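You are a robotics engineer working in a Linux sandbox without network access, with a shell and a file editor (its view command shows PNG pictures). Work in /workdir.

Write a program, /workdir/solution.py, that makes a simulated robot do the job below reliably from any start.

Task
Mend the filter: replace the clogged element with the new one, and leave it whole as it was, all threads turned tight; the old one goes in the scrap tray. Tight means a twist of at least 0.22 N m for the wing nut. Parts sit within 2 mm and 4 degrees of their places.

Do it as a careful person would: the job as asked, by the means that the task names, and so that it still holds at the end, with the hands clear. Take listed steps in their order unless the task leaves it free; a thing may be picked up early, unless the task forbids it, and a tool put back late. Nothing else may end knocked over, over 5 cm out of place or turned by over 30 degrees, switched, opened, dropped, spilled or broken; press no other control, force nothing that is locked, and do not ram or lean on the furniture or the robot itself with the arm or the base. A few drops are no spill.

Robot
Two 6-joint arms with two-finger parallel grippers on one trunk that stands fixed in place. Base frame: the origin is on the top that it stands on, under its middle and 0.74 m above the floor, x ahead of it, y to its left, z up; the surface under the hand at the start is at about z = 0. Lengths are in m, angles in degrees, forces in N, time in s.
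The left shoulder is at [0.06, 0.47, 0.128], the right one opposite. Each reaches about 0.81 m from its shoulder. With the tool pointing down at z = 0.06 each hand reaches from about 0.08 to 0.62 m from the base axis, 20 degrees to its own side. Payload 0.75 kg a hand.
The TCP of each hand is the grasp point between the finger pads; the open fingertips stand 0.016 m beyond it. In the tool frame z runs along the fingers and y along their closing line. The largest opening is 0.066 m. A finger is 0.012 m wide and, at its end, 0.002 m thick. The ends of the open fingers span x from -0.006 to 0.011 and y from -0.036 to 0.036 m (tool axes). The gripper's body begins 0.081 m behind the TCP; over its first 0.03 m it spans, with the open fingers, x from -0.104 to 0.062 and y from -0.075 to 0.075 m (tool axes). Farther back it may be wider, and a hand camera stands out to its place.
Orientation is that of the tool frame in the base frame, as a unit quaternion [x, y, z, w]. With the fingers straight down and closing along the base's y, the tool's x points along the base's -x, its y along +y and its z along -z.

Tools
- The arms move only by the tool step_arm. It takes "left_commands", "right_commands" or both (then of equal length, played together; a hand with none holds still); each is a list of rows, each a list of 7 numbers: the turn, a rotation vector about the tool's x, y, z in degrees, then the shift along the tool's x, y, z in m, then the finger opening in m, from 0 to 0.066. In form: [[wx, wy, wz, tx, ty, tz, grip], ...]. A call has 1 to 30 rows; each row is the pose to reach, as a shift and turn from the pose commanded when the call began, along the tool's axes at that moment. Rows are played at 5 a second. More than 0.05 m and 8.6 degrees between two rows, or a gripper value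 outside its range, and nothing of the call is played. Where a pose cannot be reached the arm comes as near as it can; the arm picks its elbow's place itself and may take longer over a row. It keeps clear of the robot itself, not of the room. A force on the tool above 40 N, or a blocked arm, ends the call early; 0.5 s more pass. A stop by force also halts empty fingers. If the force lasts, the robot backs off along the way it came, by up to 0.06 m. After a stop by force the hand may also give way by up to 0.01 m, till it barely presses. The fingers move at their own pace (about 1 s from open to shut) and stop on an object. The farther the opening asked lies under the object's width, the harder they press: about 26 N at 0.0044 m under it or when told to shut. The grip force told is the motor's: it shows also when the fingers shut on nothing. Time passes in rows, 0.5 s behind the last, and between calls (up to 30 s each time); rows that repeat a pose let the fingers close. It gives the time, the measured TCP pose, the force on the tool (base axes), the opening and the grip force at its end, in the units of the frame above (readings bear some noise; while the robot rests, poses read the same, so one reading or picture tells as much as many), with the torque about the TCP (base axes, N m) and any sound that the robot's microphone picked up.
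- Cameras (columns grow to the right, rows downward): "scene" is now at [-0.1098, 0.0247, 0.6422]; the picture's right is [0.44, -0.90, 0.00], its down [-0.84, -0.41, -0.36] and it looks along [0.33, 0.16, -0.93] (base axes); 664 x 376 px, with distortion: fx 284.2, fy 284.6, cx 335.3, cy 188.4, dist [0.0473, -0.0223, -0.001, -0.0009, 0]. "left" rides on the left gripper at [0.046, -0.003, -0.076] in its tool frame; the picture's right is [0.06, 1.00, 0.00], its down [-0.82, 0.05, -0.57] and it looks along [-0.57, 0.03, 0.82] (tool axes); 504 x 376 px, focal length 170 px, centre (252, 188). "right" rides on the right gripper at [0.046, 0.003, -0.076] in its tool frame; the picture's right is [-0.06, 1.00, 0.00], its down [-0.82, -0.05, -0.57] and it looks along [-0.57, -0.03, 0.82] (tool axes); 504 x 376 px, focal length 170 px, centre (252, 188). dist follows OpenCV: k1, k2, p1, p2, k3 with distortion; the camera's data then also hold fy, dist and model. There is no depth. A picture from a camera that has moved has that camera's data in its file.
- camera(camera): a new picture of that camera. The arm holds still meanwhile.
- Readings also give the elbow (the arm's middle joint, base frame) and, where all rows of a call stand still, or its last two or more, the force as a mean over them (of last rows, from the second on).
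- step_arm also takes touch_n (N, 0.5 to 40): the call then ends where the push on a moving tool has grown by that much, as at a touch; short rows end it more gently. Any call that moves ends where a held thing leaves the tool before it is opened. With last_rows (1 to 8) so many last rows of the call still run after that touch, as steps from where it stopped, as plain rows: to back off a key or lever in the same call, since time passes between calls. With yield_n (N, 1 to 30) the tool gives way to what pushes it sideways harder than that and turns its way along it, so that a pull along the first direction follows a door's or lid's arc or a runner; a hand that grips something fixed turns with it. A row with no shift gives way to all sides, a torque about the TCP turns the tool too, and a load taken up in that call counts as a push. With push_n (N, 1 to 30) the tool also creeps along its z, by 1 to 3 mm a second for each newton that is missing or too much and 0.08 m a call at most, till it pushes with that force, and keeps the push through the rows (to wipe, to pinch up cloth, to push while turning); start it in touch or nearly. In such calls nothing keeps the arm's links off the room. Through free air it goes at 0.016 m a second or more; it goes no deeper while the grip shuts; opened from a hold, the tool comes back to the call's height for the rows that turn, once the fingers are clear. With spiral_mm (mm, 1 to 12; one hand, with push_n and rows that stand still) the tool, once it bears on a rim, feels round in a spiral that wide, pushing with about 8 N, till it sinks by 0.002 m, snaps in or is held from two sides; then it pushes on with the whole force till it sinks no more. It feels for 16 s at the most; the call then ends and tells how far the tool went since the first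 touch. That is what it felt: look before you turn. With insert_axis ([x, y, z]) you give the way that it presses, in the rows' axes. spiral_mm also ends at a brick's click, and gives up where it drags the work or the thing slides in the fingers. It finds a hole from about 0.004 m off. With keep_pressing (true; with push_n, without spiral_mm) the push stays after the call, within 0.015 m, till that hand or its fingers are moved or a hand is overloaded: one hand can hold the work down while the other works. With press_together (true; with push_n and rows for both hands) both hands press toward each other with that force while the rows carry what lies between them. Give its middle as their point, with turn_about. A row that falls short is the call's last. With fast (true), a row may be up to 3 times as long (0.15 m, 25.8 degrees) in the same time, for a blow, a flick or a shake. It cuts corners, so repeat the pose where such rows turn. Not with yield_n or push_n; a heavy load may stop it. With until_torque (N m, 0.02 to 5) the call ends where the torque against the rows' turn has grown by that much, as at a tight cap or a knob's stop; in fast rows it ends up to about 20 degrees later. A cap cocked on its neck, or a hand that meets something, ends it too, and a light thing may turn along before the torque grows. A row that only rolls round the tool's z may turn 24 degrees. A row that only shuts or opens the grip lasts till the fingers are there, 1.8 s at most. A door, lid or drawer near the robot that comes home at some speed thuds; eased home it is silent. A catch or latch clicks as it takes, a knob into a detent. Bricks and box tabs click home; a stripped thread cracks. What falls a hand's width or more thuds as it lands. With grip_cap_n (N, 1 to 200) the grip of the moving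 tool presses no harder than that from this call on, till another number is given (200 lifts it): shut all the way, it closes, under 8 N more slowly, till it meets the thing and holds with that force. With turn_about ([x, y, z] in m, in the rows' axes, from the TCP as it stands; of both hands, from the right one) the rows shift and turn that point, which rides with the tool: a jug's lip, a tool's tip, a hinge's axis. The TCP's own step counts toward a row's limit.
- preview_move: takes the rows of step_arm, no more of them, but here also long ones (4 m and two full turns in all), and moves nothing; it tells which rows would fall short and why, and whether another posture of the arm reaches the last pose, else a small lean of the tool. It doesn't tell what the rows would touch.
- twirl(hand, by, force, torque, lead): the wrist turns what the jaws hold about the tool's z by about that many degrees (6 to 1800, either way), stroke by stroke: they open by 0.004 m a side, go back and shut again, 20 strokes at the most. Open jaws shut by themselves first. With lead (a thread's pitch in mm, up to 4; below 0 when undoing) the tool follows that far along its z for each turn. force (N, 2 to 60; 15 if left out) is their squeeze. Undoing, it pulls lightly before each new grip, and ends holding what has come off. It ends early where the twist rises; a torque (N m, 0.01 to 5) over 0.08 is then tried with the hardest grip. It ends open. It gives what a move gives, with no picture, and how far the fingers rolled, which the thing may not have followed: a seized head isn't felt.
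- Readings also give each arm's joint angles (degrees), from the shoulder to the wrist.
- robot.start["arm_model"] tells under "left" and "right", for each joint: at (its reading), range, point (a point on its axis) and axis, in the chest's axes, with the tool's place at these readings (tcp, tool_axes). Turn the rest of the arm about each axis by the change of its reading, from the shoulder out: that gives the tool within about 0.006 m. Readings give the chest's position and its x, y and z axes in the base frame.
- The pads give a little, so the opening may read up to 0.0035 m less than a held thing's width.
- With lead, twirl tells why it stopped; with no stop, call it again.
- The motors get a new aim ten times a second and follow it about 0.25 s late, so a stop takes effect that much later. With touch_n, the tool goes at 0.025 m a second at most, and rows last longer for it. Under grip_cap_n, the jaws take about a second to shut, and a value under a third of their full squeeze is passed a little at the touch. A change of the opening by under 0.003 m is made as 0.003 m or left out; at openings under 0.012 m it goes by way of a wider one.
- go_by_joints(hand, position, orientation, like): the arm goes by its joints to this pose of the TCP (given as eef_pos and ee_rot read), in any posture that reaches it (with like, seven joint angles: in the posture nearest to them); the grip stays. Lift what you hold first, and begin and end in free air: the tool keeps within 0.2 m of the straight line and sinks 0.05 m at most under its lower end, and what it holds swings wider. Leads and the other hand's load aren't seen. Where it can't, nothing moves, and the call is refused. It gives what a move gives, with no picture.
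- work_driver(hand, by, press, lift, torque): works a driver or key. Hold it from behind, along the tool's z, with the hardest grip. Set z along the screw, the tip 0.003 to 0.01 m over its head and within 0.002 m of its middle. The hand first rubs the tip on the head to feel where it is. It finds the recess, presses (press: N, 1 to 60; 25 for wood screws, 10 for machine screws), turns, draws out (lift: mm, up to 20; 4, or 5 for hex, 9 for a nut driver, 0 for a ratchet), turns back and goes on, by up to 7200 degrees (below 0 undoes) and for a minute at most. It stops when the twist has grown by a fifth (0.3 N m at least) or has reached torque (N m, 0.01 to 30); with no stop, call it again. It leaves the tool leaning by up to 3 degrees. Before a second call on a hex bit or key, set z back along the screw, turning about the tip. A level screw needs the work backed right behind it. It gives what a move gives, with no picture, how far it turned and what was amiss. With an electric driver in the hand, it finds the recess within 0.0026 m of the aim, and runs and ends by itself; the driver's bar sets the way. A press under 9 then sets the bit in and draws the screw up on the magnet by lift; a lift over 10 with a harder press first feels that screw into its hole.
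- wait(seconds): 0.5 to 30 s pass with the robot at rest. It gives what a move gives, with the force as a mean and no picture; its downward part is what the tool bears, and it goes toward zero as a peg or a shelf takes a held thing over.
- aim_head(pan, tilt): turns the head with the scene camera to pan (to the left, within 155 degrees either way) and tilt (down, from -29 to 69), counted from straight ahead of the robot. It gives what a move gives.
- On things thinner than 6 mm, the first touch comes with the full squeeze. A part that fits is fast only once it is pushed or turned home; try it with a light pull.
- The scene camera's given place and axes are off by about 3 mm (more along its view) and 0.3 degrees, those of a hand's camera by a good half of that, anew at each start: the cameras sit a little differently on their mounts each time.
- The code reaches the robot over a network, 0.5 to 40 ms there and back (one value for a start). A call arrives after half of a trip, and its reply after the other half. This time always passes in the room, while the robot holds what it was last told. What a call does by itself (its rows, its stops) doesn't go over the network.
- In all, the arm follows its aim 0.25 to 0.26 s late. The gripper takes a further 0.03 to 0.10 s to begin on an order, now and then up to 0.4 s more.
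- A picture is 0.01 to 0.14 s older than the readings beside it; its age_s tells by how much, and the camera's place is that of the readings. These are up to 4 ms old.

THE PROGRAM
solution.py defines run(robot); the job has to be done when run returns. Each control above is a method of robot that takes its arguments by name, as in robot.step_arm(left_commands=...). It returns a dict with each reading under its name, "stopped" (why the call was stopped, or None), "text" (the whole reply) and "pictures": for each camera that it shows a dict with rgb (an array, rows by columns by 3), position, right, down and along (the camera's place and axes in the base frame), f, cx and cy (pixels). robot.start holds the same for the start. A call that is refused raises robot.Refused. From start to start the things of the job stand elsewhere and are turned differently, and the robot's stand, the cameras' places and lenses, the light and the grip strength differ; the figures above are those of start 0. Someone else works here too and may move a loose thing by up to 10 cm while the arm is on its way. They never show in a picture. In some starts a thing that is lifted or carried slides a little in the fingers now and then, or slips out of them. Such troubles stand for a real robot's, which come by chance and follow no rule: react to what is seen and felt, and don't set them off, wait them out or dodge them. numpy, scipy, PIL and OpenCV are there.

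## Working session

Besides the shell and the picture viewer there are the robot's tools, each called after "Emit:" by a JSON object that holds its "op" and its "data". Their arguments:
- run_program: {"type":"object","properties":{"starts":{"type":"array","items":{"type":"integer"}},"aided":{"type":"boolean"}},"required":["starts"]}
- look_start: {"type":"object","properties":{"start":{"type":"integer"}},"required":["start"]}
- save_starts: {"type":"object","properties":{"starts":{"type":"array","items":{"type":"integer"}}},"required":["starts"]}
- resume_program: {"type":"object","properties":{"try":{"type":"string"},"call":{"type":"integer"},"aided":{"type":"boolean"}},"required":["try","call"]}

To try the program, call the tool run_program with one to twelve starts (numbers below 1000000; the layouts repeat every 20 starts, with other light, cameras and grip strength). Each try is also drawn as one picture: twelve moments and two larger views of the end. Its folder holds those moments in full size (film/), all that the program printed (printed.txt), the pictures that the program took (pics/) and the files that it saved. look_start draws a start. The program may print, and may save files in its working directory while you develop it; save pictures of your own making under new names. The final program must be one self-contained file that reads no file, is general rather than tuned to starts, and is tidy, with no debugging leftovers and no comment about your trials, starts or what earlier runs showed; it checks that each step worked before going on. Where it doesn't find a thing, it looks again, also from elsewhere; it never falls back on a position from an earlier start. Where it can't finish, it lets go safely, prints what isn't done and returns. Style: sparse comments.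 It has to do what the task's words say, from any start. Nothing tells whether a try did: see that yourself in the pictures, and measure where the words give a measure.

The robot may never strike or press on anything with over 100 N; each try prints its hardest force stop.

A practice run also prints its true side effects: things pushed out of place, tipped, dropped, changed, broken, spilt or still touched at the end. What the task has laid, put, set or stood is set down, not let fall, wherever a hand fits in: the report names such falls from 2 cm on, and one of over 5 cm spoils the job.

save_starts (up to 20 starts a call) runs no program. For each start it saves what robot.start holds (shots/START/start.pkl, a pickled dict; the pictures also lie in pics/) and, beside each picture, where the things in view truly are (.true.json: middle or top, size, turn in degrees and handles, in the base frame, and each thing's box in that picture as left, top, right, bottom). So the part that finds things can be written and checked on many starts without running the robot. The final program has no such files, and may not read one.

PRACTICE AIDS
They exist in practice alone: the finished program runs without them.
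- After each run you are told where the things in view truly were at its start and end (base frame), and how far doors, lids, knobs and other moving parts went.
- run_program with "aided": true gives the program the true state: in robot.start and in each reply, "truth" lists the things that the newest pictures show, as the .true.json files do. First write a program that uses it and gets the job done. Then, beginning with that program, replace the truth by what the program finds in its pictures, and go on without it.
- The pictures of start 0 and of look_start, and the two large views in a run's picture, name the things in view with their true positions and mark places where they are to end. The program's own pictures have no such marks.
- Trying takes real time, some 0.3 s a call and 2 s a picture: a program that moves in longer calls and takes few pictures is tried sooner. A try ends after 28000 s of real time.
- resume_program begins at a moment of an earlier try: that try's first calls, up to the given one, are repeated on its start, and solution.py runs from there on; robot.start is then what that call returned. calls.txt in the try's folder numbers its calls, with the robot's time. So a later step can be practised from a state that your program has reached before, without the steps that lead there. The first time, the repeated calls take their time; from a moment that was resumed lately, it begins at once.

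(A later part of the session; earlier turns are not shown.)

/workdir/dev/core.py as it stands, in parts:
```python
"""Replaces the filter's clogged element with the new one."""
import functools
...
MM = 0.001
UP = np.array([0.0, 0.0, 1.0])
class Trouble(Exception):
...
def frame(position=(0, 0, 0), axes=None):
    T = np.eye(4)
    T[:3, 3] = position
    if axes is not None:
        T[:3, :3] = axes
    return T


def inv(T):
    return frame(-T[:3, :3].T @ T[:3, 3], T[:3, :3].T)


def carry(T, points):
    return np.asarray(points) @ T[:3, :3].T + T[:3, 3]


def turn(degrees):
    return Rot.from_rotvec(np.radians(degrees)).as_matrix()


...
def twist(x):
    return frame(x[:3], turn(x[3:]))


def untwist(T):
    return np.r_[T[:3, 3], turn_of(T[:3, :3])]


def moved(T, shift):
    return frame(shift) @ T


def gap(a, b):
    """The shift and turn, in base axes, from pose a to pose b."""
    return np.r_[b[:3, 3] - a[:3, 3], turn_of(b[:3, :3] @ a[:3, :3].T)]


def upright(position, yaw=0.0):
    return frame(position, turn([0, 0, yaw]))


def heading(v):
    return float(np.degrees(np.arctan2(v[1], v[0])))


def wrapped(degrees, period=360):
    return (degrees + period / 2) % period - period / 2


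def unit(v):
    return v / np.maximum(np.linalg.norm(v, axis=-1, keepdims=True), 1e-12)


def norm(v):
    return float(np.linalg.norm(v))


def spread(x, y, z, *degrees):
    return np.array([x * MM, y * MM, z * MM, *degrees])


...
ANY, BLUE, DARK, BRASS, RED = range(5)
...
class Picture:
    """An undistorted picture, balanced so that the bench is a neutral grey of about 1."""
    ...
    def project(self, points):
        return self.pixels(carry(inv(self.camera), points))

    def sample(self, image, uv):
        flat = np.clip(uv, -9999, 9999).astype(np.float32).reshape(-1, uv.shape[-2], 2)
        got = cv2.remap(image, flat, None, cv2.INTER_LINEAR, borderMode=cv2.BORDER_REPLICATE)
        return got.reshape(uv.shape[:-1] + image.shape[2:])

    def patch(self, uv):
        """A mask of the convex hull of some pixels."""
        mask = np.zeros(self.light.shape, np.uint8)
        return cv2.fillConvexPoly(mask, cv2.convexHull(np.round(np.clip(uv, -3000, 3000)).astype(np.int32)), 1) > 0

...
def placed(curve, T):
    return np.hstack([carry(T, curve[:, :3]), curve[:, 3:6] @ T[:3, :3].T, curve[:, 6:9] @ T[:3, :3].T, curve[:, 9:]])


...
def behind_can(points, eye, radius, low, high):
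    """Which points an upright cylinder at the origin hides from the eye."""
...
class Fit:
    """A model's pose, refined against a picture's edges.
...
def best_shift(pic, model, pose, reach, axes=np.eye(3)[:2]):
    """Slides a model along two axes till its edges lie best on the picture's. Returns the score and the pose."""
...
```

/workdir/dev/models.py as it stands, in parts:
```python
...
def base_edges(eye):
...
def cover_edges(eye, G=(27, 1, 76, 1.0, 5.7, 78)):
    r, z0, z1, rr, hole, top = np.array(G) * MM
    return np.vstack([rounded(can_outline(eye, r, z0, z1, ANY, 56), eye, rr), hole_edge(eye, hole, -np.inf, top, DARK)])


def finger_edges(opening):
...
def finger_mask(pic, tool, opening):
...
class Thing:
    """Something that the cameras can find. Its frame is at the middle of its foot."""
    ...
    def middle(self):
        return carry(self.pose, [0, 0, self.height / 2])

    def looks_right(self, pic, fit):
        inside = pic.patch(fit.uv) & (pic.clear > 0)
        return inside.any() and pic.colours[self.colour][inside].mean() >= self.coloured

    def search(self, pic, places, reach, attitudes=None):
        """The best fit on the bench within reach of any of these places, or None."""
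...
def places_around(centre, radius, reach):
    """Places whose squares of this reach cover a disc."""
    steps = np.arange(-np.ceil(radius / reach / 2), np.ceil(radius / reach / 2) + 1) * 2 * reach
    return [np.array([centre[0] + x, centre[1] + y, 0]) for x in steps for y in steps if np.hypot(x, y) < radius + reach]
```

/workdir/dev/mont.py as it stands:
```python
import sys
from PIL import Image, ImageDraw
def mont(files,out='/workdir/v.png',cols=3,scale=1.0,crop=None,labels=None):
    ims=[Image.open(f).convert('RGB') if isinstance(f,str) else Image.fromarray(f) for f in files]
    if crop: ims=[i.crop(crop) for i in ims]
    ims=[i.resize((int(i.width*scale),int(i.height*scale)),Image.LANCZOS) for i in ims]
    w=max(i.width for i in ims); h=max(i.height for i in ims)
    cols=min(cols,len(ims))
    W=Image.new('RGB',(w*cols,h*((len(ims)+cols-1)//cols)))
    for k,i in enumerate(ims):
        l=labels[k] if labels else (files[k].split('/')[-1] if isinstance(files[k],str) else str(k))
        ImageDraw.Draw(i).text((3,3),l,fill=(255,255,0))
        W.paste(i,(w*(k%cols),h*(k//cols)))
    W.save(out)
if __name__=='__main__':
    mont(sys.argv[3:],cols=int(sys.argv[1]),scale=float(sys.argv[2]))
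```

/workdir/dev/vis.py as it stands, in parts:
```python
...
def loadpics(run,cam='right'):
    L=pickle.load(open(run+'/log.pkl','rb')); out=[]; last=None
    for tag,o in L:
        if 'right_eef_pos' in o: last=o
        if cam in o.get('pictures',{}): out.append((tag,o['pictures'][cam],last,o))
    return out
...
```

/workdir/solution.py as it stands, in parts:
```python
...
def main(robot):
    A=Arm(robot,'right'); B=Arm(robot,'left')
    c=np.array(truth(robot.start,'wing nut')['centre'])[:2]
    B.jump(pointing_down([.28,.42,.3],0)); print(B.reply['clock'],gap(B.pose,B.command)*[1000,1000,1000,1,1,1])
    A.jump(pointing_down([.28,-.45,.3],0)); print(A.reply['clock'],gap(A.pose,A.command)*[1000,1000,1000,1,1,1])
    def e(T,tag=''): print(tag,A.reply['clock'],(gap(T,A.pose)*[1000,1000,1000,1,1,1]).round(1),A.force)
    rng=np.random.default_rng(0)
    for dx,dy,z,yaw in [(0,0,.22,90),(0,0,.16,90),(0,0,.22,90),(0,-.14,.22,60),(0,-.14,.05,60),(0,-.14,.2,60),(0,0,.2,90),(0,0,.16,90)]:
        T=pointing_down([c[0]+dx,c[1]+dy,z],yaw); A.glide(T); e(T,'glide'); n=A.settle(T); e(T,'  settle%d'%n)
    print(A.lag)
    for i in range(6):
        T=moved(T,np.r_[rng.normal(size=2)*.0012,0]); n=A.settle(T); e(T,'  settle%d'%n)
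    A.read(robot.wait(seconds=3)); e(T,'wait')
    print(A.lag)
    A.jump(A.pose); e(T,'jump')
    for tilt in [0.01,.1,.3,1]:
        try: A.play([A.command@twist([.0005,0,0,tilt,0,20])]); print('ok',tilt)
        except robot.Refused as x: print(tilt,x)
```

```bash
cd /workdir && cat > dev/arm.py <<'E'


# Arms

OPEN = 0.066
HIGH = 0.21
ROLL_LIMIT = 168
JOINTS = [0, 1, 3, 4, 5, 6]
HAND_POINTS = np.array([[2, 36, 16], [0, 42, 0], [-18, 48, -25], [16, 54, -25], [-28, 45, -51], [25, 58, -44], [25, 78, -50],
                        [-30, 78, -55], [70, 22, -62], [45, 22, -62], [62, 75, -81], [62, 25, -81], [-20, 75, -81],
                        [-62, 75, -81], [-104, 75, -81], [-104, 38, -81], [-104, 0, -81], [-62, 30, -81]]) * MM
HAND_POINTS = np.vstack([HAND_POINTS, HAND_POINTS * [1, -1, 1]])


def pointing_down(position, yaw, pitch=0.0):
    """A tool pose; with pitch the fingers lean toward the yaw's direction."""
    return frame(position, turn([0, 0, yaw]) @ turn([0, -pitch, 0]) @ np.diag([-1.0, 1.0, -1.0]))


def yaw_of(tool):
    return heading(tool[:, 1]) - 90


def at_height(pose, z):
    return moved(pose, (z - pose[2, 3]) * UP)


class Arm:
    """One arm. Its poses are true ones: the joints' zero errors and their friction are allowed for."""

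    def __init__(self, robot, side):
        self.robot, self.side = robot, side
        start = robot.start
        model = start["arm_model"][side]
        chest = frame(start["chest position"], np.array(start["chest axes"]).T)
        self.home_angles = np.array(model["at"])[JOINTS]
        self.limits = np.array(model["range"])[JOINTS]
        self.pivots = carry(chest, np.array(model["point"])[JOINTS])
        self.axes = unit(np.array(model["axis"])[JOINTS] @ chest[:3, :3].T)
        self.home_pose = chest @ frame(model["tcp"], Rot.from_matrix(np.array(model["tool_axes"]).T).as_matrix())
        self.shoulder = self.pivots[1]
        self.errors = np.zeros(6)
        # How far each joint's command must lead it to move it backward and forward.
        self.lag = np.array([[-0.3, -1.3, -0.9, -0.1, -0.15, -0.3], [0.3, -0.55, -0.05, 0.1, 0.1, 0.3]])
        self.grip = OPEN
        self.read(start)
        self.command = self.forward(self.angles)[0]

    def read(self, reply):
        side = self.side
        pose = frame(reply[side + "_eef_pos"], Rot.from_quat(reply[side + "_ee_rot"]).as_matrix())
        self.angles = self.solve(pose, np.array(reply[side + "_joint angles"])[JOINTS])[0]
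        self.opening = reply[side + "_gripper_width"]
        self.torque = np.array(reply[side + "_ft_torque"])
        self.reply = reply

    @property
    def pose(self):
        return self.forward(self.angles + self.errors)[0]

    def forward(self, angles):
        T, axes, pivots = np.eye(4), [], []
        for R, axis, pivot in zip(turn(self.axes * (angles - self.home_angles)[:, None]), self.axes, self.pivots):
            axes.append(T[:3, :3] @ axis)
            pivots.append(carry(T, pivot))
            T = T @ frame(pivot - R @ pivot, R)
        T = T @ self.home_pose
        return T, np.hstack([np.radians(np.cross(axes, T[:3, 3] - pivots)), axes]).T

    def solve(self, pose, angles):
        scale = np.array([300, 300, 300, 1, 1, 1])
        for _ in range(20):
            T, J = self.forward(angles)
            miss, J = gap(T, pose) * scale, J * scale[:, None]
            if norm(miss) < 0.005:
                return angles, True
            step = np.linalg.solve(J.T @ J + 0.002 * np.eye(6), J.T @ miss)
            angles = angles + step * min(1, 30 / np.abs(step).max())
        return angles, False

    def posture(self, pose):
        """The joint readings, elbow up and wrist unflipped, at which the tool has this pose; None if there are none."""
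        wrist = carry(pose, [0, 0, -0.2]) - self.shoulder
        if norm(wrist) > 0.66:
            return None
        bearing = heading(wrist)
        angles, found = self.solve(pose, np.array([bearing, 10, 90, 0, 80, wrapped(bearing - yaw_of(pose))]))
        angles = angles - self.errors
        angles[5] = wrapped(angles[5])
        fits = np.all((angles > self.limits[:, 0] + 2) & (angles < self.limits[:, 1] - 2))
        return angles if found and fits and angles[2] > 24 and abs(angles[3]) < 80 and angles[4] > 12 else None

    def ceiling(self, pose):
        """This pose at the greatest travelling height that the arm reaches, or None."""
        for z in np.arange(HIGH, 0.135, -0.012):
            if self.posture(at_height(pose, z)) is not None:
                return at_height(pose, z)
        return None

    def jump(self, command):
        """Commands a pose outright, through free air."""
        self.read(self.robot.go_by_joints(
            hand=self.side, position=command[:3, 3].tolist(), orientation=Rot.from_matrix(command[:3, :3]).as_quat().tolist(),
            like=np.insert(self.posture(command), 2, 0).tolist()))
        self.command = command

    def play(self, poses, **options):
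        """Commands these poses one after another. Returns why the arm stopped early, if it did."""
        for first in range(0, len(poses), 30):
            part = poses[first:first + 30]
            rows = [np.r_[x[3:], x[:3], self.grip].tolist() for x in (untwist(inv(self.command) @ T) for T in part)]
            way = [self.command] + part
            self.read(self.robot.step_arm(**{self.side + "_commands": rows}, **options))
            self.command = part[-1]
            if self.reply["stopped"]:
                here = self.forward(self.angles)[0]
                fine = [a @ twist(untwist(inv(a) @ b) * t) for a, b in zip(way, way[1:]) for t in np.linspace(0, 1, 21)]
                self.command = min(fine, key=lambda T: norm(gap(T, here) / spread(1, 1, 1, 1, 1, 1)))
                return self.reply["stopped"]
        return None

    def follow(self, way, hold=2, free=True, **options):
        """Goes along a list of joint readings. In free air it also learns the joints' lag."""
        way = np.array([self.angles, *way])
        lead, aims = self.solve(self.command, self.angles)[0] - self.angles, []
        for before, after in zip(way, way[1:]):
            lead = np.clip(lead + 12 * (after - before), *self.lag)
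            aims.append(after + lead)
        poses = [self.forward(aim)[0] for aim in aims]
        stopped = self.play(poses + poses[-1:] * hold, **options)
        if free and not stopped:
            went = self.angles - way[max(0, len(way) - 5)]
            short = np.clip(way[-1] - self.angles, -0.4, 0.4)
            pulled = np.array([(lead == self.lag[0]) & (went < -0.15), (lead == self.lag[1]) & (went > 0.15)])
            self.lag = np.sort(self.lag + short * (0.4 * pulled + 0.35 * pulled.any(0)), axis=0)
        return stopped

    def glide(self, *poses, step=0.028, **options):
        """Goes through poses in straight lines, starting and ending softly."""
        start, angles, legs = self.pose, self.angles, []
        for pose in poses:
            end = self.posture(pose)
            if end is None:
                raise Trouble(f"the {self.side} arm can't reach {pose[:3, 3].round(2)}")
            swing, roll = (end - angles)[[0, 5]]
            spin = swing - roll + wrapped(yaw_of(pose) - yaw_of(start) - swing + roll)
            miss = gap(start, frame(pose[:3, 3], turn([0, 0, -spin]) @ pose[:3, :3]))
            legs.append((start, miss, spin, max(norm(miss[:3]) / step, np.hypot(spin, norm(miss[3:])) / 7, 0.01)))
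            start, angles = pose, end
        marks = np.cumsum([0] + [leg[3] for leg in legs])
        count = int(np.ceil(marks[-1])) + 2
        speeds = np.minimum(np.minimum(np.arange(count) + 1, count - np.arange(count)), 3)
        speeds = np.insert(speeds, count // 2, speeds.max())
        way, angles = [], self.angles + self.errors
        for t in np.interp(np.cumsum(speeds) / speeds.sum() * marks[-1], marks, np.arange(len(marks))):
            k = min(int(t), len(legs) - 1)
            (start, miss, spin, _), t = legs[k], t - k
            pose = frame(start[:3, 3] + t * miss[:3], turn([0, 0, t * spin]) @ turn(t * miss[3:]) @ start[:3, :3])
            angles = self.solve(pose, angles)[0]
            way.append(angles - self.errors)
        return self.follow(way, **options)

    def travel(self, pose):
        """Goes up, across and down to a pose."""
        here, way = self.pose, [pose]
        if norm(gap(here, pose)[:2]) > 0.03 or abs(wrapped(yaw_of(pose) - yaw_of(here))) > 25:
            ends = [T if T[2, 3] > HIGH else self.ceiling(T) for T in (here, pose)]
            if any(T is None for T in ends):
                raise Trouble(f"the {self.side} arm has no way to {pose[:3, 3].round(2)}")
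            way = ends + way
        if self.glide(*way) or norm(gap(self.pose, pose)[:3]) > 0.012:
            raise Trouble(f"the {self.side} arm was held up on its way")

    def settle(self, pose, point=(0, 0, 0), within=0.3 * MM):
        """Brings a point of the tool over its place, the last millimetres with the wrist, which has little friction."""
        for _ in range(5):
            T, J = self.forward(self.angles + self.errors)
            miss = carry(pose, point) - carry(T, point)
            if norm(miss) > 3 * MM or norm(gap(T, pose)[3:]) > 1.5:
                self.glide(pose, hold=3)
            elif norm(miss[:2]) > within:
                lever = J[:2, 3:5] + np.radians(np.cross(J[3:, 3:5].T, T[:3, :3] @ point)).T[:2]
                self.follow([self.angles + np.r_[0, 0, 0, 0.85 * np.linalg.solve(lever, miss[:2]), 0]], hold=2, free=False)
            else:
                return

    def roll(self, degrees, rise=0.0, speed=20, **options):
        """Turns the last joint while the tool rises or sinks."""
        steps = [min(speed, step) for step in (3, 7, 13)]
        marks = np.cumsum(steps + [speed] * int(abs(degrees) / speed))
        shares = np.r_[marks[marks < abs(degrees)] / max(abs(degrees), 1e-6), 1]
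        lift = self.solve(moved(self.pose, rise * UP), self.angles + self.errors)[0] - self.errors - self.angles
        way = [self.angles + min(1, (k + 1) / 3) * lift + [0, 0, 0, 0, 0, share * degrees] for k, share in enumerate(shares)]
        return self.follow(way, hold=1, free=False, **options)

    def set_grip(self, opening):
        self.grip = min(opening, OPEN)
        self.play([self.command] * 2)


class Hand(Arm):
    """An arm with its camera and its load."""

    def __init__(self, robot, side):
        self.load = None
        super().__init__(robot, side)
        self.given_mount = inv(self.command) @ Picture(robot.start["pictures"][side]).camera
        self.mount = self.given_mount
        self.calibrated = False
        self.yaw = 90 if side == "right" else -90
        self.rest = pointing_down([self.shoulder[0] + 0.22, self.shoulder[1], 0.3], 0)

    def play(self, poses, **options):
        stopped = super().play(poses, **options)
        if self.load and self.opening < self.load.width - 5 * MM:
            name, self.load = self.load.name, None
            raise Trouble(f"the {name} slipped out of the fingers")
        return stopped

    def look(self):
        pic = Picture(self.robot.camera(camera=self.side)["pictures"][self.side])
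        self.angles = pic.angles = self.solve(pic.camera @ inv(self.given_mount), self.angles)[0]
        self.place(pic)
        pic.clear[finger_mask(pic, pic.tool, self.opening)] = 0
        return pic

    def place(self, pic):
        pic.tool = self.forward(pic.angles + self.errors)[0]
        pic.camera = pic.tool @ self.mount

    def find_mount(self):
        """Finds how the camera truly sits, from the open fingers in its picture."""
        pic = Picture(self.robot.camera(camera=self.side)["pictures"][self.side])
        pic.camera = np.eye(4)
        fit = Fit(pic, lambda eye: finger_edges(self.opening), inv(self.given_mount), spread(1.5, 1.5, 1.5, 0.2, 0.2, 0.2),
                  pivot=np.eye(4), reaches=(8, 6, 4, 3, 2, 1.5, 1, 1))
        print("mount", fit.share, untwist(inv(self.given_mount) @ inv(fit.pose)) * K)  # DEV
        if fit.share > 0.55:
            self.mount = inv(fit.pose)
        return fit.share > 0.55
E
cat > dev/job.py <<'E'


# The job

ROD_TOP = 0.1165
THREAD_START = 0.113
PITCH = 1.25 * MM
GRID = 5 * MM
GRID_CORNER = np.array([-0.1, -0.7])


class Part(Thing):
    """A part of the filter: seat is its foot's height there, grip the TCP's height above its foot."""

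    def __init__(self, name, radius, height, model, colour, coloured, seat, grip, width, yaws=(0,)):
        super().__init__(name, radius, height, model, colour, coloured, yaws)
        self.seat, self.grip, self.width = seat, grip, width
        self.held = None


class Job:
    def __init__(self, robot):
        self.robot = robot
        self.right, self.left = Hand(robot, "right"), Hand(robot, "left")
        self.nut = Part("wing nut", 0.021, 0.020, nut_edges, BRASS, 0.25, 0.106, 0.019, 0.0165, range(0, 180, 12))
        self.cover = Part("cover", 0.028, 0.078, cover_edges, ANY, 0.6, 0.028, 0.068, 0.0555)
        self.collar = Part("collar", 0.017, 0.010, collar_edges, BRASS, 0.45, 0.090, 0.018, 0.033)
        self.old = Part("clogged element", 0.021, 0.056, functools.partial(element_edges, kind=DARK), DARK, 0.4, 0.034, 0.050, 0.0395)
        self.new = Part("new element", 0.021, 0.056, functools.partial(element_edges, kind=BRASS), BRASS, 0.04, 0.034, 0.050, 0.0395)
        self.tray = Thing("scrap tray", 0.089, 0.03, tray_edges, RED, 0.5, range(0, 180, 12))
        self.filter = Thing("filter", 0.072, ROD_TOP, self.filter_edges, BLUE, 0.2, range(0, 180, 15))
        self.stack = [self.old, self.collar, self.cover, self.nut]
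        self.loose = [self.tray, self.new]
        self.scene_shift = np.zeros(3)
        self.room = None

    # Finding things

    def filter_edges(self, eye):
        curve = base_edges(eye)
        for radius, low, high in [(0.005, 0.03, ROD_TOP)] + [(p.radius + MM, p.seat + 2 * MM, p.seat + p.height) for p in self.stack]:
            curve = curve[~behind_can(curve[:, :3], eye, radius, low, high)]
        if self.cover in self.stack and not self.right.calibrated:
            cover = placed(cover_edges(eye - self.cover.seat * UP), frame(self.cover.seat * UP))
            curve = np.vstack([curve, cover[cover[:, 9] == ANY]])
        return curve

    def scene(self):
        pic = Picture(self.robot.camera(camera="scene")["pictures"]["scene"])
        pic.camera = moved(pic.camera, self.scene_shift)
        return pic

    def work_area(self):
        centre = self.filter.pose[:3, 3]
        return [place for place in places_around(centre, 0.42, 0.025)
                if 0.02 < place[0] and norm(place - centre) > 0.04 and self.room_at(place) > -0.02]

    def first_survey(self):
        for pan, tilt in ((0, 65), (0, 52), (-25, 58), (25, 58)):
            self.robot.aim_head(pan=pan, tilt=tilt)
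            pic = self.scene()
            fits = [self.filter.search(pic, places_around([0.28, -0.05], 0.4, 0.025), 0.025)]
            if fits[0] and fits[0].score > 0.35:
                centre = fits[0].pose[:3, 3]
                places = [place for place in places_around(centre, 0.45, 0.025) if place[0] < centre[0] + 0.2]
                fits += [thing.search(pic, places, 0.025) for thing in self.loose]
                if all(fit and fit.score > 0.35 for fit in fits):
                    break
        else:
            raise Trouble("the filter, the new element or the scrap tray is not to be seen")
        for thing, fit in zip([self.filter] + self.loose, fits):
            thing.pose = upright([*fit.pose[:2, 3], 0], heading(fit.pose[:, 0]))
            print("found", thing.name, thing.pose[:3, 3] * 1000, fit.score)  # DEV
        self.map_room(pic, fits)

    def map_room(self, pic, fits):
        """Maps each bench point's distance from whatever is no part of the job."""
        known = np.any([pic.patch(fit.uv) for fit in fits], axis=0).astype(np.uint8)
        busy = (np.abs(pic.slopes).max(2) > 0.035) & (cv2.dilate(known, np.ones((13, 13), np.uint8)) == 0)
        busy = cv2.morphologyEx(busy.astype(np.uint8), cv2.MORPH_OPEN, np.ones((2, 2), np.uint8)) | (pic.clear == 0)
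        x, y = np.mgrid[:160, :280] * GRID + GRID_CORNER[:, None, None]
        taken = pic.sample(cv2.dilate(busy, np.ones((2, 2), np.uint8)), pic.project(np.dstack([x, y, 0 * x])))
        taken = cv2.morphologyEx(taken, cv2.MORPH_CLOSE, cv2.getStructuringElement(cv2.MORPH_ELLIPSE, (21, 21)))
        self.room = GRID * (cv2.distanceTransform(1 - taken, cv2.DIST_L2, 5) - cv2.distanceTransform(taken, cv2.DIST_L2, 5))

    def room_at(self, points):
        cell = np.clip(np.round((points[..., :2] - GRID_CORNER) / GRID).astype(int), 0, np.array(self.room.shape) - 1)
        return self.room[cell[..., 0], cell[..., 1]]

    def spot_thing(self, pic, thing, radius=0.13):
        """Looks for a thing where it was, then round about."""
        centre = thing.pose[:3, 3] * [1, 1, 0]
        near = thing.search(pic, [centre], 0.014)
        if near and near.score > 0.45:
            return near
        fit = thing.search(pic, [place for place in places_around(centre, radius, 0.025) if self.room_at(place) > -0.02], 0.025)
        return max((f for f in (near, fit) if f and f.score > 0.35), key=lambda f: f.score, default=None)

    def survey(self):
        """Follows loose things that have been moved."""
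        pic = self.scene()
        for thing in self.loose:
            fit = self.spot_thing(pic, thing)
            print("survey", thing.name, fit and (fit.score, gap(thing.pose, fit.pose)[:3] * 1000))  # DEV
            if fit and fit.score > 0.45 and norm(gap(thing.pose, fit.pose)[:2]) > 0.015:
                thing.pose = upright([*fit.pose[:2, 3], 0], heading(fit.pose[:, 0]))

    def calibrate(self, hand):
        """Finds the arm's joint errors from views of the filter."""
        centre = self.filter.pose[:3, 3]
        bearing = heading(centre - hand.shoulder)
        back = max(0.0, norm((centre - hand.shoulder)[:2]) - 0.49)
        pics, mounted = [], False
        for along, across, z, yaw in ((0.11, -0.07, 0.2, 25), (0.1, 0.08, 0.19, -35), (0, 0, 0.19, -50), (0, 0, 0.185, 40)):
            pose = pointing_down(centre + turn([0, 0, bearing]) @ [-back - along, across, z], bearing + yaw * (0.3 if back else 1))
            hand.travel(pose)
            mounted = mounted or hand.find_mount()
            pics.append(hand.look())
        fixed = self.filter.pose
        deviation = np.r_[1.5, 1, 1, 3, 1.5, 2, np.array([5 * MM, 5 * MM, 1.5]) * (0.2 if self.right.calibrated else 1)]

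        def filter_pose(x):
            return upright(fixed[:3, 3] + [x[6], x[7], 0], heading(fixed[:, 0]) + x[8])

        def misses(x):
            return np.concatenate([x / deviation] + [
                whiten @ untwist(inv(hand.forward(angles + x[:6])[0]) @ filter_pose(x) @ inv(seen)) for angles, seen, whiten in sights])

        x = np.zeros(9)
        for reach in (0.035, 0.01, 0.004):
            sights = []
            for pic in pics:
                hand.place(pic)
                start = best_shift(pic, self.filter_edges, filter_pose(x), reach)[1]
                fit = Fit(pic, self.filter_edges, filter_pose(x), spread(8, 8, 8, 4, 4, 4), pic.tool, start, (4, 4, 3, 3, 2, 2, 1.5, 1.2, 1.2))
                print("  sight", round(fit.share, 2), fit.share and fit.x * K)  # DEV
                if fit.share > 0.45:
                    covariance = fit.covariance + np.diag(spread(0.45, 0.45, 0.8, 0.35, 0.35, 0.35) ** 2)
                    sights.append((pic.angles, inv(pic.tool) @ fit.pose, np.linalg.inv(np.linalg.cholesky(covariance))))
            x = least_squares(misses, x, x_scale=deviation, loss="soft_l1", f_scale=2).x
            hand.errors = x[:6]
            print("calib", x * np.r_[np.ones(6), 1000, 1000, 1], norm(misses(x)))  # DEV
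        if len(sights) < 2 or not mounted:
            raise Trouble(f"the {hand.side} hand's camera doesn't make out the filter")
        if hand is self.right:
            self.filter.pose = filter_pose(x)
            self.scene_shift = np.array([x[6], x[7], 0])
            for thing in self.loose:
                thing.pose = moved(thing.pose, self.scene_shift)
            for part in self.stack:
                part.pose = moved(self.filter.pose, part.seat * UP)
        hand.calibrated = True

    def sight_rod(self, pic):
        """The filter's pose as the right hand finds it from here."""
        start = best_shift(pic, self.filter_edges, self.filter.pose, 0.004)[1]
        fit = Fit(pic, self.filter_edges, self.filter.pose, spread(0.7, 0.7, 0.9, 0.4, 0.4, 0.6), pic.tool, start)
        print("  rod", round(fit.share, 2), fit.share and fit.x * K, (carry(fit.pose, ROD_TOP * UP) - carry(self.filter.pose, ROD_TOP * UP)) * 1000)  # DEV
        return fit.pose if fit.share > 0.45 else self.filter.pose

    def sight_load(self, hand):
        """Takes a picture and measures how the load sits in the fingers."""
        part, pic = hand.load, hand.look()
        guess = pic.tool @ part.held
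        yaw = 12 if part is self.nut else 0.01
        firm = Fit(pic, part.model, guess, spread(1, 0.5, 0.7, 0.7, 0.8, yaw), pic.tool, best_shift(pic, part.model, guess, 0.002, pic.tool[:3, :2].T)[1])
        starts = [best_shift(pic, part.model, pic.tool @ twist([0, 0, z, 0, pitch, 0]) @ part.held, 0.008, pic.tool[:3, :2].T)
                  for z in (-0.004, 0, 0.005, 0.01) for pitch in range(-18, 19, 6)]
        slid = Fit(pic, part.model, guess, spread(5, 0.7, 5, 1.5, 8, 2 * yaw), pic.tool, max(starts, key=lambda start: start[0])[1])
        fit = slid if slid.share > firm.share + 0.08 else firm
        print("  load", part.name, round(firm.share, 2), firm.share and firm.x * K, round(slid.share, 2), slid.share and slid.x * K)  # DEV
        if fit.share < 0.3:
            raise Trouble(f"the {part.name} can't be made out in the fingers")
        part.held, part.pose = inv(pic.tool) @ fit.pose, fit.pose
        pic.clear[cv2.dilate(pic.patch(fit.uv).astype(np.uint8), np.ones((5, 5), np.uint8)) > 0] = 0
        pic.__dict__.pop("fields", None)
        return pic

    def sight_on_rod(self, pic, part, rod):
        """The fit of a part that is on the rod, at or above its seat; None if it isn't there."""
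        yaws = part.yaws if part.pose is None or part not in self.stack else [heading(inv(rod) @ part.pose[:, 0]) + k for k in range(-60, 61, 10)][:13 if part is self.nut else 1]
        guesses = [rod @ upright((part.seat + rise) * UP, yaw) for rise in (0, 0.004, 0.008) for yaw in yaws]
        starts = [(*best_shift(pic, part.model, guess, 0.002), guess) for guess in guesses]
        score, start, guess = max(starts, key=lambda start: start[0])
        fit = Fit(pic, part.model, guess, spread(0.7, 0.7, 3, 0.5, 0.5, 10 if part is self.nut else 0.01), start=start)
        print("  on rod", part.name, round(score, 2), round(fit.share, 2), untwist(inv(rod) @ fit.pose) * K)  # DEV
        return fit if fit.share > 0.4 and part.looks_right(pic, fit) else None

    # Choosing grips and places

    def clearance(self, tool, ignored=()):
        """How far the open hand at this pose keeps from everything else."""
        points = carry(tool, HAND_POINTS)
        cans = [(np.zeros(3), 0.04, 1.0)] + [(t.middle, t.radius, t.middle[2] + t.height / 2) for t in self.loose if t not in ignored]
        if self.filter not in ignored:
            centre = self.filter.pose[:3, 3]
            cans += [(centre, 0.072, 0.007), (centre, 0.056, 0.027), (centre, 0.006, ROD_TOP)]
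            cans += [(centre, part.radius, part.seat + part.height) for part in self.stack]
        gaps = [np.maximum(np.linalg.norm((points - c)[:, :2], axis=1) - radius, points[:, 2] - top) for c, radius, top in cans]
        return min(np.min(gaps), np.min(self.room_at(points) + 0.3 * points[:, 2]))

    def tool_at(self, hand, position, pitch=0, yaws=None, ignored=()):
        """The best tool pose at this point that is clear and in reach, from above too; None if there is none."""
        liked = heading(position - hand.shoulder) if pitch else hand.yaw
        yaws = liked + np.arange(-180, 180, 15) if yaws is None else yaws
        options = []
        for yaw in yaws:
            tool = pointing_down(position, yaw, pitch)
            clearance = self.clearance(tool, ignored)
            if clearance > 0.003 and (not pitch or abs(wrapped(yaw - liked)) < 50):
                options.append((abs(wrapped(yaw - liked)) / 90 - min(clearance, 0.025) / 0.01, tool))
        for _, tool in sorted(options, key=lambda option: option[0])[:4]:
            if hand.posture(tool) is not None and hand.ceiling(tool) is not None:
                return tool
        return None

    def free_spots(self, part):
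        """Places on the bench where a part can stand, the best first."""
        spots = np.array(places_around(self.filter.pose[:3, 3], 0.4, 0.01))
        distance = np.linalg.norm(spots - self.filter.pose[:3, 3], axis=1)
        margins = [self.room_at(spots) - 0.085, distance - 0.135]
        for thing in self.loose:
            if thing is not part:
                wanted = thing.radius + part.radius + (0.02 if thing is self.tray else 0.06)
                margins.append(np.linalg.norm((spots - thing.middle)[:, :2], axis=1) - wanted)
        margin = np.min(margins, axis=0)
        cost = distance - 8 * np.minimum(margin, 0) - np.minimum(margin, 0.02)
        return [spots[i] for i in np.argsort(cost) if margin[i] > -0.035]

    def parking_spot(self, part, hands):
        for spot in self.free_spots(part):
            reaches = [norm((spot - hand.shoulder)[:2]) for hand in hands]
            if min(reaches) > 0.24 and max(reaches) < (0.5 if len(hands) == 1 else 0.56):
                if all(self.tool_at(hand, spot + part.grip * UP, ignored=[part]) is not None for hand in hands):
                    return spot
        raise Trouble(f"there is no room on the bench for the {part.name}")

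    # Taking and putting

    def use(self, hand):
        other = self.left if hand is self.right else self.right
        if norm(gap(other.pose, other.rest)[:3]) > 0.05:
            other.travel(other.rest)
        if not hand.calibrated:
            self.calibrate(hand)

    def close_on(self, hand, part):
        hand.set_grip(0)
        print("  closed", part.name, hand.opening, (inv(hand.pose) @ part.pose)[:3, 3] * 1000)  # DEV
        if abs(hand.opening - part.width) > 3.5 * MM:
            raise Trouble(f"the fingers missed the {part.name}")
        held = inv(hand.pose) @ part.pose
        part.held = moved(held, [0, -carry(held, [0, 0, part.grip - 0.01])[1], 0])
        hand.load = part

    def let_go(self, hand):
        part, hand.load = hand.load, None
        part.pose = hand.pose @ part.held
        hand.set_grip(min(part.width + 0.024, OPEN))

    def rise(self, hand):
        """Backs straight up to the travelling height, and makes the commanded pose known again."""
        top = hand.ceiling(hand.pose)
        if top is not None and top[2, 3] > hand.pose[2, 3]:
            hand.glide(top)
        hand.jump(hand.command)

    def take_from_bench(self, hand, part, pitch=0):
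        """Looks at a part from above and from close by, and lifts it. Returns False if it has been moved meanwhile."""
        self.use(hand)
        hand.grip = OPEN
        for height in (0.08, 0.028):
            tool = self.grasp(hand, part, pitch)
            if tool is None:
                return False
            hand.travel(at_height(tool, min(part.height + height, hand.ceiling(tool)[2, 3])))
            fit = self.spot_thing(hand.look(), part)
            if fit is None:
                raise Trouble(f"the {part.name} isn't where it was")
            shift, part.pose = gap(part.pose, fit.pose)[:2], fit.pose
            print("  seen", part.name, round(fit.score, 2), round(fit.share, 2), shift * 1000, fit.pose[:3, 3] * 1000)  # DEV
            if norm(shift) > 0.02:
                return False
        tool = self.grasp(hand, part, pitch, near=tool)
        if tool is None:
            return False
        hand.settle(at_height(tool, part.height + 0.024), within=0.8 * MM)
        hand.glide(tool, step=0.01, touch_n=15)
        hand.settle(tool, within=0.6 * MM)
        self.close_on(hand, part)
        self.loose.remove(part)
        hand.glide(hand.ceiling(hand.pose))
        return True

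    def grasp(self, hand, part, pitch, near=None):
        yaws = None if near is None else [yaw_of(near)]
        if part is self.nut:
            yaws = heading(part.pose[:, 0]) + np.array([0, 180])
        return self.tool_at(hand, part.pose[:3, 3] + part.grip * UP, pitch, yaws, [part])

    def take_from_rod(self, part, pitch=0):
        hand = self.right
        self.use(hand)
        hand.grip = OPEN
        centre = self.filter.pose[:3, 3]
        hand.travel(pointing_down(centre + (ROD_TOP + 0.035) * UP, hand.yaw))
        pic = hand.look()
        rod = self.sight_rod(pic)
        fit = self.sight_on_rod(pic, part, rod)
        if fit is None:
            raise Trouble(f"the {part.name} isn't on the filter")
        part.pose = fit.pose
        tool = self.tool_at(hand, carry(part.pose, part.grip * UP), pitch, ignored=[self.filter])
        if tool is None:
            raise Trouble(f"there is no room to take the {part.name}")
        hand.glide(at_height(tool, ROD_TOP + 0.03))
        hand.glide(tool, step=0.012, touch_n=15)
        hand.settle(tool, within=0.6 * MM)
        self.close_on(hand, part)
        hand.glide(moved(hand.pose, (ROD_TOP + 0.012 - part.seat) * UP), step=0.012, free=False)
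        self.stack.remove(part)
        hand.glide(hand.ceiling(hand.pose))

    def standing(self, hand, foot, yaw):
        """The tool pose that stands the load upright with its foot here."""
        held = hand.load.held
        tool = frame(axes=turn([0, 0, yaw]) @ np.diag([-1.0, 1.0, -1.0]))
        axis = (tool @ held)[:3, 2]
        tool[:3, :3] = turn(unit(np.cross(axis, UP)) * np.degrees(np.arccos(np.clip(axis[2], -1, 1)))) @ tool[:3, :3]
        return moved(tool, foot - (tool @ held)[:3, 3])

    def set_down(self, hand, spot, yaw):
        """Stands the load on a surface and lets go."""
        part = hand.load
        hand.travel(self.standing(hand, spot + 0.04 * UP, yaw))
        self.sight_load(hand)
        hand.glide(self.standing(hand, spot + 0.008 * UP, yaw))
        for _ in range(4):
            hand.glide(self.standing(hand, spot - 0.008 * UP, yaw), step=0.003, free=False, touch_n=4)
            print("  down", (hand.pose @ part.held)[:3, 3] * 1000 - spot * 1000, hand.reply["stopped"])  # DEV
            if (hand.pose @ part.held)[2, 3] < spot[2] + 3 * MM:
                break
        else:
            raise Trouble(f"something is in the way under the {part.name}")
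        self.let_go(hand)
        self.rise(hand)

    def park(self, hand, hands):
        part = hand.load
        self.sight_load(hand)
        self.survey()
        spot = self.parking_spot(part, hands)
        pitch = np.degrees(np.arcsin(abs(part.held[0, 2])))
        tool = self.tool_at(hand, spot + part.grip * UP, pitch if pitch > 8 else 0)
        print("park", part.name, spot)  # DEV
        self.set_down(hand, spot, yaw_of(tool))
        self.loose.append(part)

    # The nut

    def grip_nut(self, rod, way):
        """Grips the hub where the wrist has most room to turn that way. Returns how far it can turn."""
        hand, nut = self.right, self.nut
        for _ in range(3):
            fit = self.sight_on_rod(hand.look(), nut, rod)
            if fit is None:
                raise Trouble("the wing nut isn't on the rod")
            nut.pose = fit.pose
            roll = hand.angles[5] + wrapped(yaw_of(hand.pose) - heading(nut.pose[:, 0]), 180)
            roll = way * (wrapped(way * roll + ROLL_LIMIT - 90, 180) - ROLL_LIMIT + 90)
            far = abs(roll - hand.angles[5]) > 30 or hand.pose[2, 3] > nut.pose[2, 3] + nut.grip + 0.01
            if abs(roll - hand.angles[5]) > 4:
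                hand.roll(roll - hand.angles[5])
            tool = pointing_down(carry(nut.pose, nut.grip * UP), yaw_of(hand.pose))
            if far or abs(gap(hand.pose, tool)[2]) > 1.2 * MM:
                hand.glide(tool, step=0.01)
            hand.settle(tool, [0, 0, 0.012], within=0.8 * MM)
            if not far:
                break
        self.close_on(hand, nut)
        return min(180, ROLL_LIMIT - way * hand.angles[5])

    def regrip(self, turned):
        hand = self.right
        self.nut.pose = hand.pose @ self.nut.held
        hand.load = None
        hand.grip = 0.058
        hand.follow([hand.angles], hold=4, free=False)
        hand.roll(-np.sign(turned) * 180)

    def unscrew(self):
        hand, nut = self.right, self.nut
        self.use(hand)
        hand.grip = 0.058
        hand.travel(pointing_down(self.filter.pose[:3, 3] + (ROD_TOP + 0.045) * UP, hand.yaw))
        rod = self.sight_rod(hand.look())
        for _ in range(24):
            angle = self.grip_nut(rod, -1)
            height = hand.pose[2, 3]
            hand.roll(-angle, rise=5 * MM)
            print("stroke", round(angle), (hand.pose[2, 3] - height) * 1000, hand.reply["right_ft_force"], hand.torque, hand.reply["clock"])  # DEV
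            if hand.pose[2, 3] > height + 3 * MM:
                hand.glide(moved(hand.pose, 0.012 * UP), step=0.004, free=False, touch_n=8)
                if hand.pose[2, 3] > height + 0.011:
                    self.stack.remove(nut)
                    return self.rise(hand)
            self.regrip(-angle)
        raise Trouble("the wing nut doesn't come off")

    def get_ready(self):
        for hand in (self.left, self.right):
            hand.jump(hand.rest)
        self.first_survey()
        self.calibrate(self.right)
E
cat > dev/devtail.py <<'E'


import builtins, pickle, time, traceback
np.set_printoptions(precision=2, suppress=True, linewidth=200)
K=np.array([1000,1000,1000,1,1,1])
LOG=[]
def print(*a,**k):
    with open('out.txt','a') as f: builtins.print(f'[{len(LOG)-1}]',*[round(x,3) if isinstance(x,float) else x for x in a],file=f,**k)
class Spy:
    def __init__(s,r): s._r=r; s.start=r.start; s.Refused=r.Refused; LOG.append(('start',r.start))
    def __getattr__(s,n):
        def f(**k):
            o=getattr(s._r,n)(**k); o['args']=k; LOG.append((n,o))
            if o.get('stopped') : print('   stop:',o['stopped'][:110])
            for key in o:
                if 'sound' in key or 'heard' in key or 'microphone' in key: print('   sound:',key,o[key])
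            return o
        return f
def truth(name):
    for n,o in LOG[::-1]:
        for t in o.get('truth',[]):
            if t['name']==name and 'centre' in t: return t
def state(job):
    parts=['nut','cover','collar','old','new','tray','filter']
    return dict(things={n:(getattr(job,n).pose,getattr(getattr(job,n),'held',None)) for n in parts},
      stack=[n for p in job.stack for n in parts if getattr(job,n) is p],loose=[n for p in job.loose for n in parts if getattr(job,n) is p],
      rest={k:v for k,v in job.__dict__.items() if k not in parts+['robot','left','right','stack','loose']},
      hands={h.side:({k:v for k,v in h.__dict__.items() if k not in('robot','load','reply')},[n for n in parts if getattr(job,n) is h.load]) for h in (job.left,job.right)})
def mark(job,tag):
    print('==',tag,job.right.reply['clock'],time.time()-T0); pickle.dump(state(job),open(f'state_{tag}.pkl','wb'))
def restore(robot,path):
    s=pickle.load(open(path,'rb'))
    real=robot.start; robot.start=pickle.load(open('/workdir/shots/0/start.pkl','rb')); job=Job(robot); robot.start=real
    for n,(p,h) in s['things'].items(): getattr(job,n).pose=p; getattr(job,n).held=h
    job.stack=[getattr(job,n) for n in s['stack']]; job.loose=[getattr(job,n) for n in s['loose']]; job.__dict__.update(s['rest'])
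    for side,(d,load) in s['hands'].items():
        h=getattr(job,side); h.__dict__.update(d); h.load=getattr(job,load[0]) if load else None
    return job
def run(robot):
    global T0; T0=time.time()
    try: main(Spy(robot))
    except Exception: print(traceback.format_exc())
    finally: pickle.dump(LOG,open('log.pkl','wb'))
E
cat > dev/e7.py <<'E'
def main(robot):
    job=Job(robot); R=job.right
    job.get_ready(); mark(job,'ready')
    job.unscrew(); mark(job,'off')
    job.park(R,[R]); mark(job,'nut')
    for p in (job.cover,job.collar,job.old):
        job.take_from_rod(p); job.park(R,[R]); mark(job,p.name[:3])
    job.take_from_bench(R,job.new); mark(job,'new')
E
cat > mk <<'E'
#!/bin/bash
cd /workdir; cat dev/core.py dev/models.py dev/arm.py dev/job.py dev/devtail.py dev/$1.py > solution.py; python3 -m py_compile solution.py
E
chmod +x mk; ./mk e7
cat > /tmp/a.py <<'E'
from vis import *
K=np.array([1000,1000,1000,1,1,1])
ims=[]
for s in [0,1,7]:
    L=pickle.load(open(f'runs/007_start{s}/log.pkl','rb'))
    class R:
        start=L[0][1]
        def aim_head(s,**k): pass
        def camera(self,camera): return loadpics(f'runs/007_start{s}','scene')[-1][3]
    job=Job(R()); t=time.time(); job.first_survey(); print(time.time()-t)
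    im=np.dstack([np.clip(128+job.room*1000,0,255).astype(np.uint8)]*3); im[job.room<0]=(200,0,0)
    im=cv2.resize(im,None,fx=2,fy=2)
    for p in (job.nut,job.cover,job.collar):
        t=time.time(); sp=job.parking_spot(p,[job.right]); p.pose=frame(sp); job.loose.append(p); print(sp,time.time()-t)
    print(job.parking_spot(job.old,[job.right,job.left]))
    for th in job.loose+[job.filter]:
        c=((th.pose[:2,3]-GRID_CORNER)/GRID*2).astype(int); cv2.circle(im,(int(c[1]),int(c[0])),int(th.radius/GRID*2),(0,0,255))
    ims.append(np.ascontiguousarray(im[::-1,::-1]))
mont(ims,cols=3)
E
./py /tmp/a.py
```

```text
found filter [311.24 -67.16   0.  ] 0.6454597362239972
found scrap tray [220.71 205.33   0.  ] 0.748546817701076
found new element [286.43  68.76   0.  ] 0.7208930850569322
6.5808186531066895
[ 0.23 -0.19  0.  ] 0.008463859558105469
[ 0.17 -0.09  0.  ] 0.008244752883911133
[ 0.29 -0.27  0.  ] 0.008609294891357422
[0.21 0.01 0.  ]
found filter [ 362.93 -115.22    0.  ] 0.6601403500839345
found scrap tray [367.34  10.29   0.  ] 0.8262443096702048
found new element [ 196.44 -104.68    0.  ] 0.7337028316246629
5.654667377471924
[ 0.32 -0.26  0.  ] 0.021196365356445312
[0.2 0.  0. ] 0.022839784622192383
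[ 0.22 -0.26  0.  ] 0.018198728561401367
[0.12 0.08 0.  ]
found filter [ 311.1  -175.35    0.  ] 0.66510135564319
found scrap tray [295.48 130.6    0.  ] 0.7390861346458929
found new element [272.1    9.96   0.  ] 0.6932366761901813
4.971974849700928
[ 0.19 -0.26  0.  ] 0.022249937057495117
[ 0.17 -0.14  0.  ] 0.017279386520385742
[ 0.27 -0.32  0.  ] 0.013937950134277344
[ 0.17 -0.02  0.  ]
```

View /workdir/v.png

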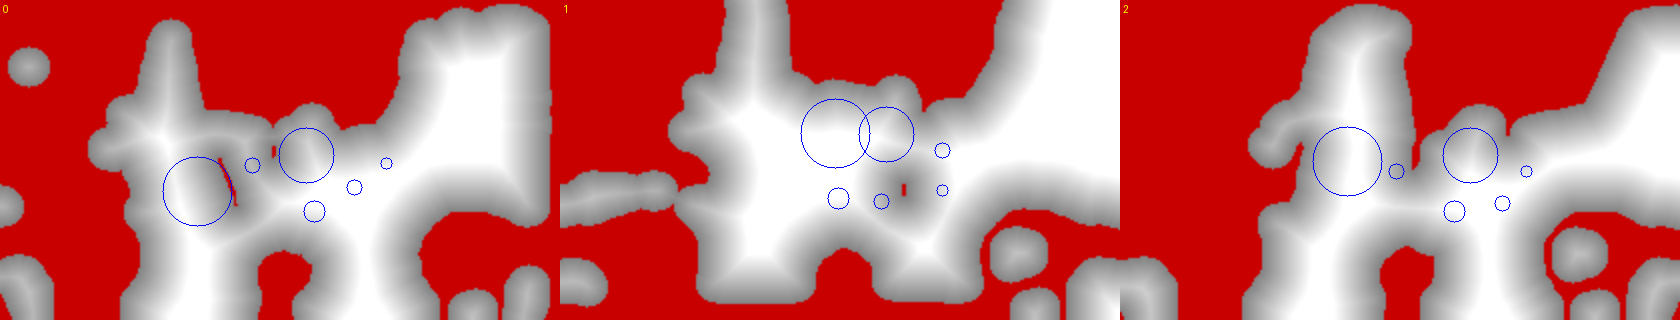

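```bash
cd /workdir && cat > /tmp/a.py <<'E'
from vis import *
ims=[]
for s in [0,1,7]:
    pic=Picture(loadpics(f'runs/007_start{s}','scene')[-1][1]); 
    m=np.abs(pic.slopes).max(2)
    im=np.zeros(m.shape+(3,),np.uint8); im[m>.025]=(0,0,160); im[m>.04]=(0,160,0); im[m>.06]=(255,255,255)
    ims.append(im)
d=pickle.load(open(f'shots/12/start.pkl','rb')); pic=Picture(d['pictures']['scene']); m=np.abs(pic.slopes).max(2)
im=np.zeros(m.shape+(3,),np.uint8); im[m>.025]=(0,0,160); im[m>.04]=(0,160,0); im[m>.06]=(255,255,255); ims.append(im)
mont(ims,cols=2)
E
./py /tmp/a.py
```

```text
(no output)
```

View /workdir/v.png

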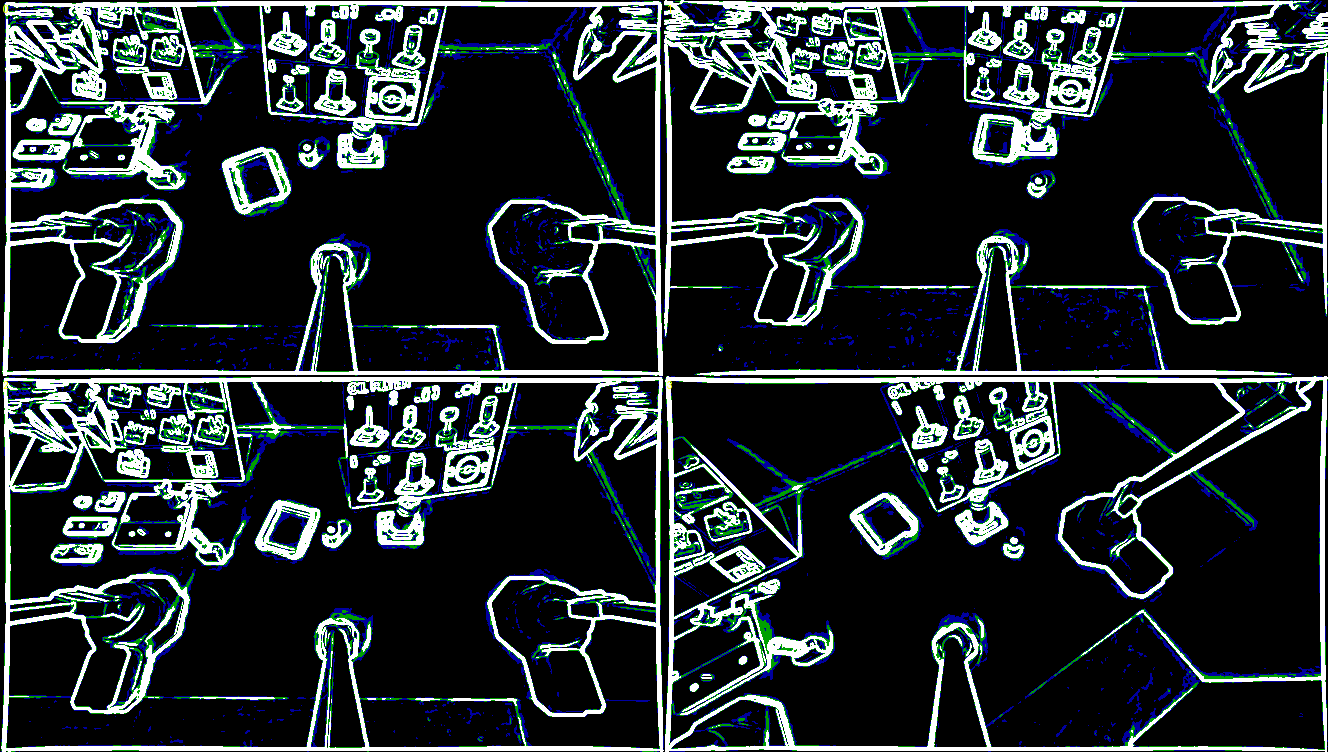

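```bash
cd /workdir && python3 - <<'E'
s=open('dev/job.py').read()
s=s.replace('''        busy = (np.abs(pic.slopes).max(2) > 0.035) & (cv2.dilate(known, np.ones((13, 13), np.uint8)) == 0)
        busy = cv2.morphologyEx(busy.astype(np.uint8), cv2.MORPH_OPEN, np.ones((2, 2), np.uint8)) | (pic.clear == 0)
''','''        busy = (np.abs(pic.slopes).max(2) > 0.06) & (cv2.dilate(known, np.ones((15, 15), np.uint8)) == 0) | (pic.clear == 0)
        _, labels, stats, _ = cv2.connectedComponentsWithStats(busy.astype(np.uint8))
        busy = (busy & (stats[labels, cv2.CC_STAT_AREA] > 70)).astype(np.uint8)
''')
open('dev/job.py','w').write(s)
E
./mk e7
```

```text
(no output)
```

Emit:
{"op": "run_program", "data": {"starts": [4], "aided": true}}

```text
start 4: the program ran to its end; ended at 25 s after 16 calls; force stops 0; side effects: none; picture: runs/009_start4/film.png
truly, at the start (base frame, m): new element middle [0.249, 0.005, 0.028], turned 33.0 degrees; filter cover middle [0.31, -0.17, 0.067], turned -90.0 degrees; wing nut middle [0.31, -0.17, 0.116], turned -90.0 degrees; scrap tray top [0.359, -0.039, 0.004], turned -8.0 degrees; swing arm middle [0.373, 0.397, 0.08], turned to 80.0 degrees (shut 0.0, open 80.0); probe slide middle [0.359, 0.382, 0.079], slid to 0.0 (shut 0.0, open 0.042); gauging probe middle [0.22, 0.32, 0.066], turned -90.0 degrees; probe leaflet middle [0.569, 0.49, 0.133], turned -90.0 degrees; copper test workpiece middle [0.31, 0.68, 0.008], turned -90.0 degrees; scrap tray middle [0.359, -0.039, 0.015], turned -8.0 degrees; filter leaflet middle [0.56, -0.039, 0.133], turned -95.0 degrees
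truly, at the end (base frame, m): new element middle [0.249, 0.005, 0.028], turned 33.0 degrees; filter cover middle [0.31, -0.17, 0.067], turned -90.0 degrees; wing nut middle [0.31, -0.17, 0.116], turned -90.0 degrees; scrap tray top [0.359, -0.039, 0.004], turned -8.0 degrees; scrap tray middle [0.359, -0.039, 0.015], turned -8.0 degrees; swing arm middle [0.373, 0.397, 0.08], turned to 80.0 degrees (shut 0.0, open 80.0); probe slide middle [0.359, 0.382, 0.079], slid to 0.0 (shut 0.0, open 0.042); gauging probe middle [0.22, 0.32, 0.066], turned -90.0 degrees; filter leaflet middle [0.56, -0.039, 0.133], turned -95.0 degrees; probe leaflet middle [0.569, 0.49, 0.133], turned -90.0 degrees; copper test workpiece middle [0.31, 0.68, 0.008], turned -90.0 degrees
truly, parts that move: swing arm turns from 0 (shut) to 80 (open) degrees: 80 at the start, 80 to 80 on the way, 80 at the end; probe slide slides from 0 (shut) to 42 (open) mm: 0 at the start, 0 to 0 on the way, 0 at the end
```

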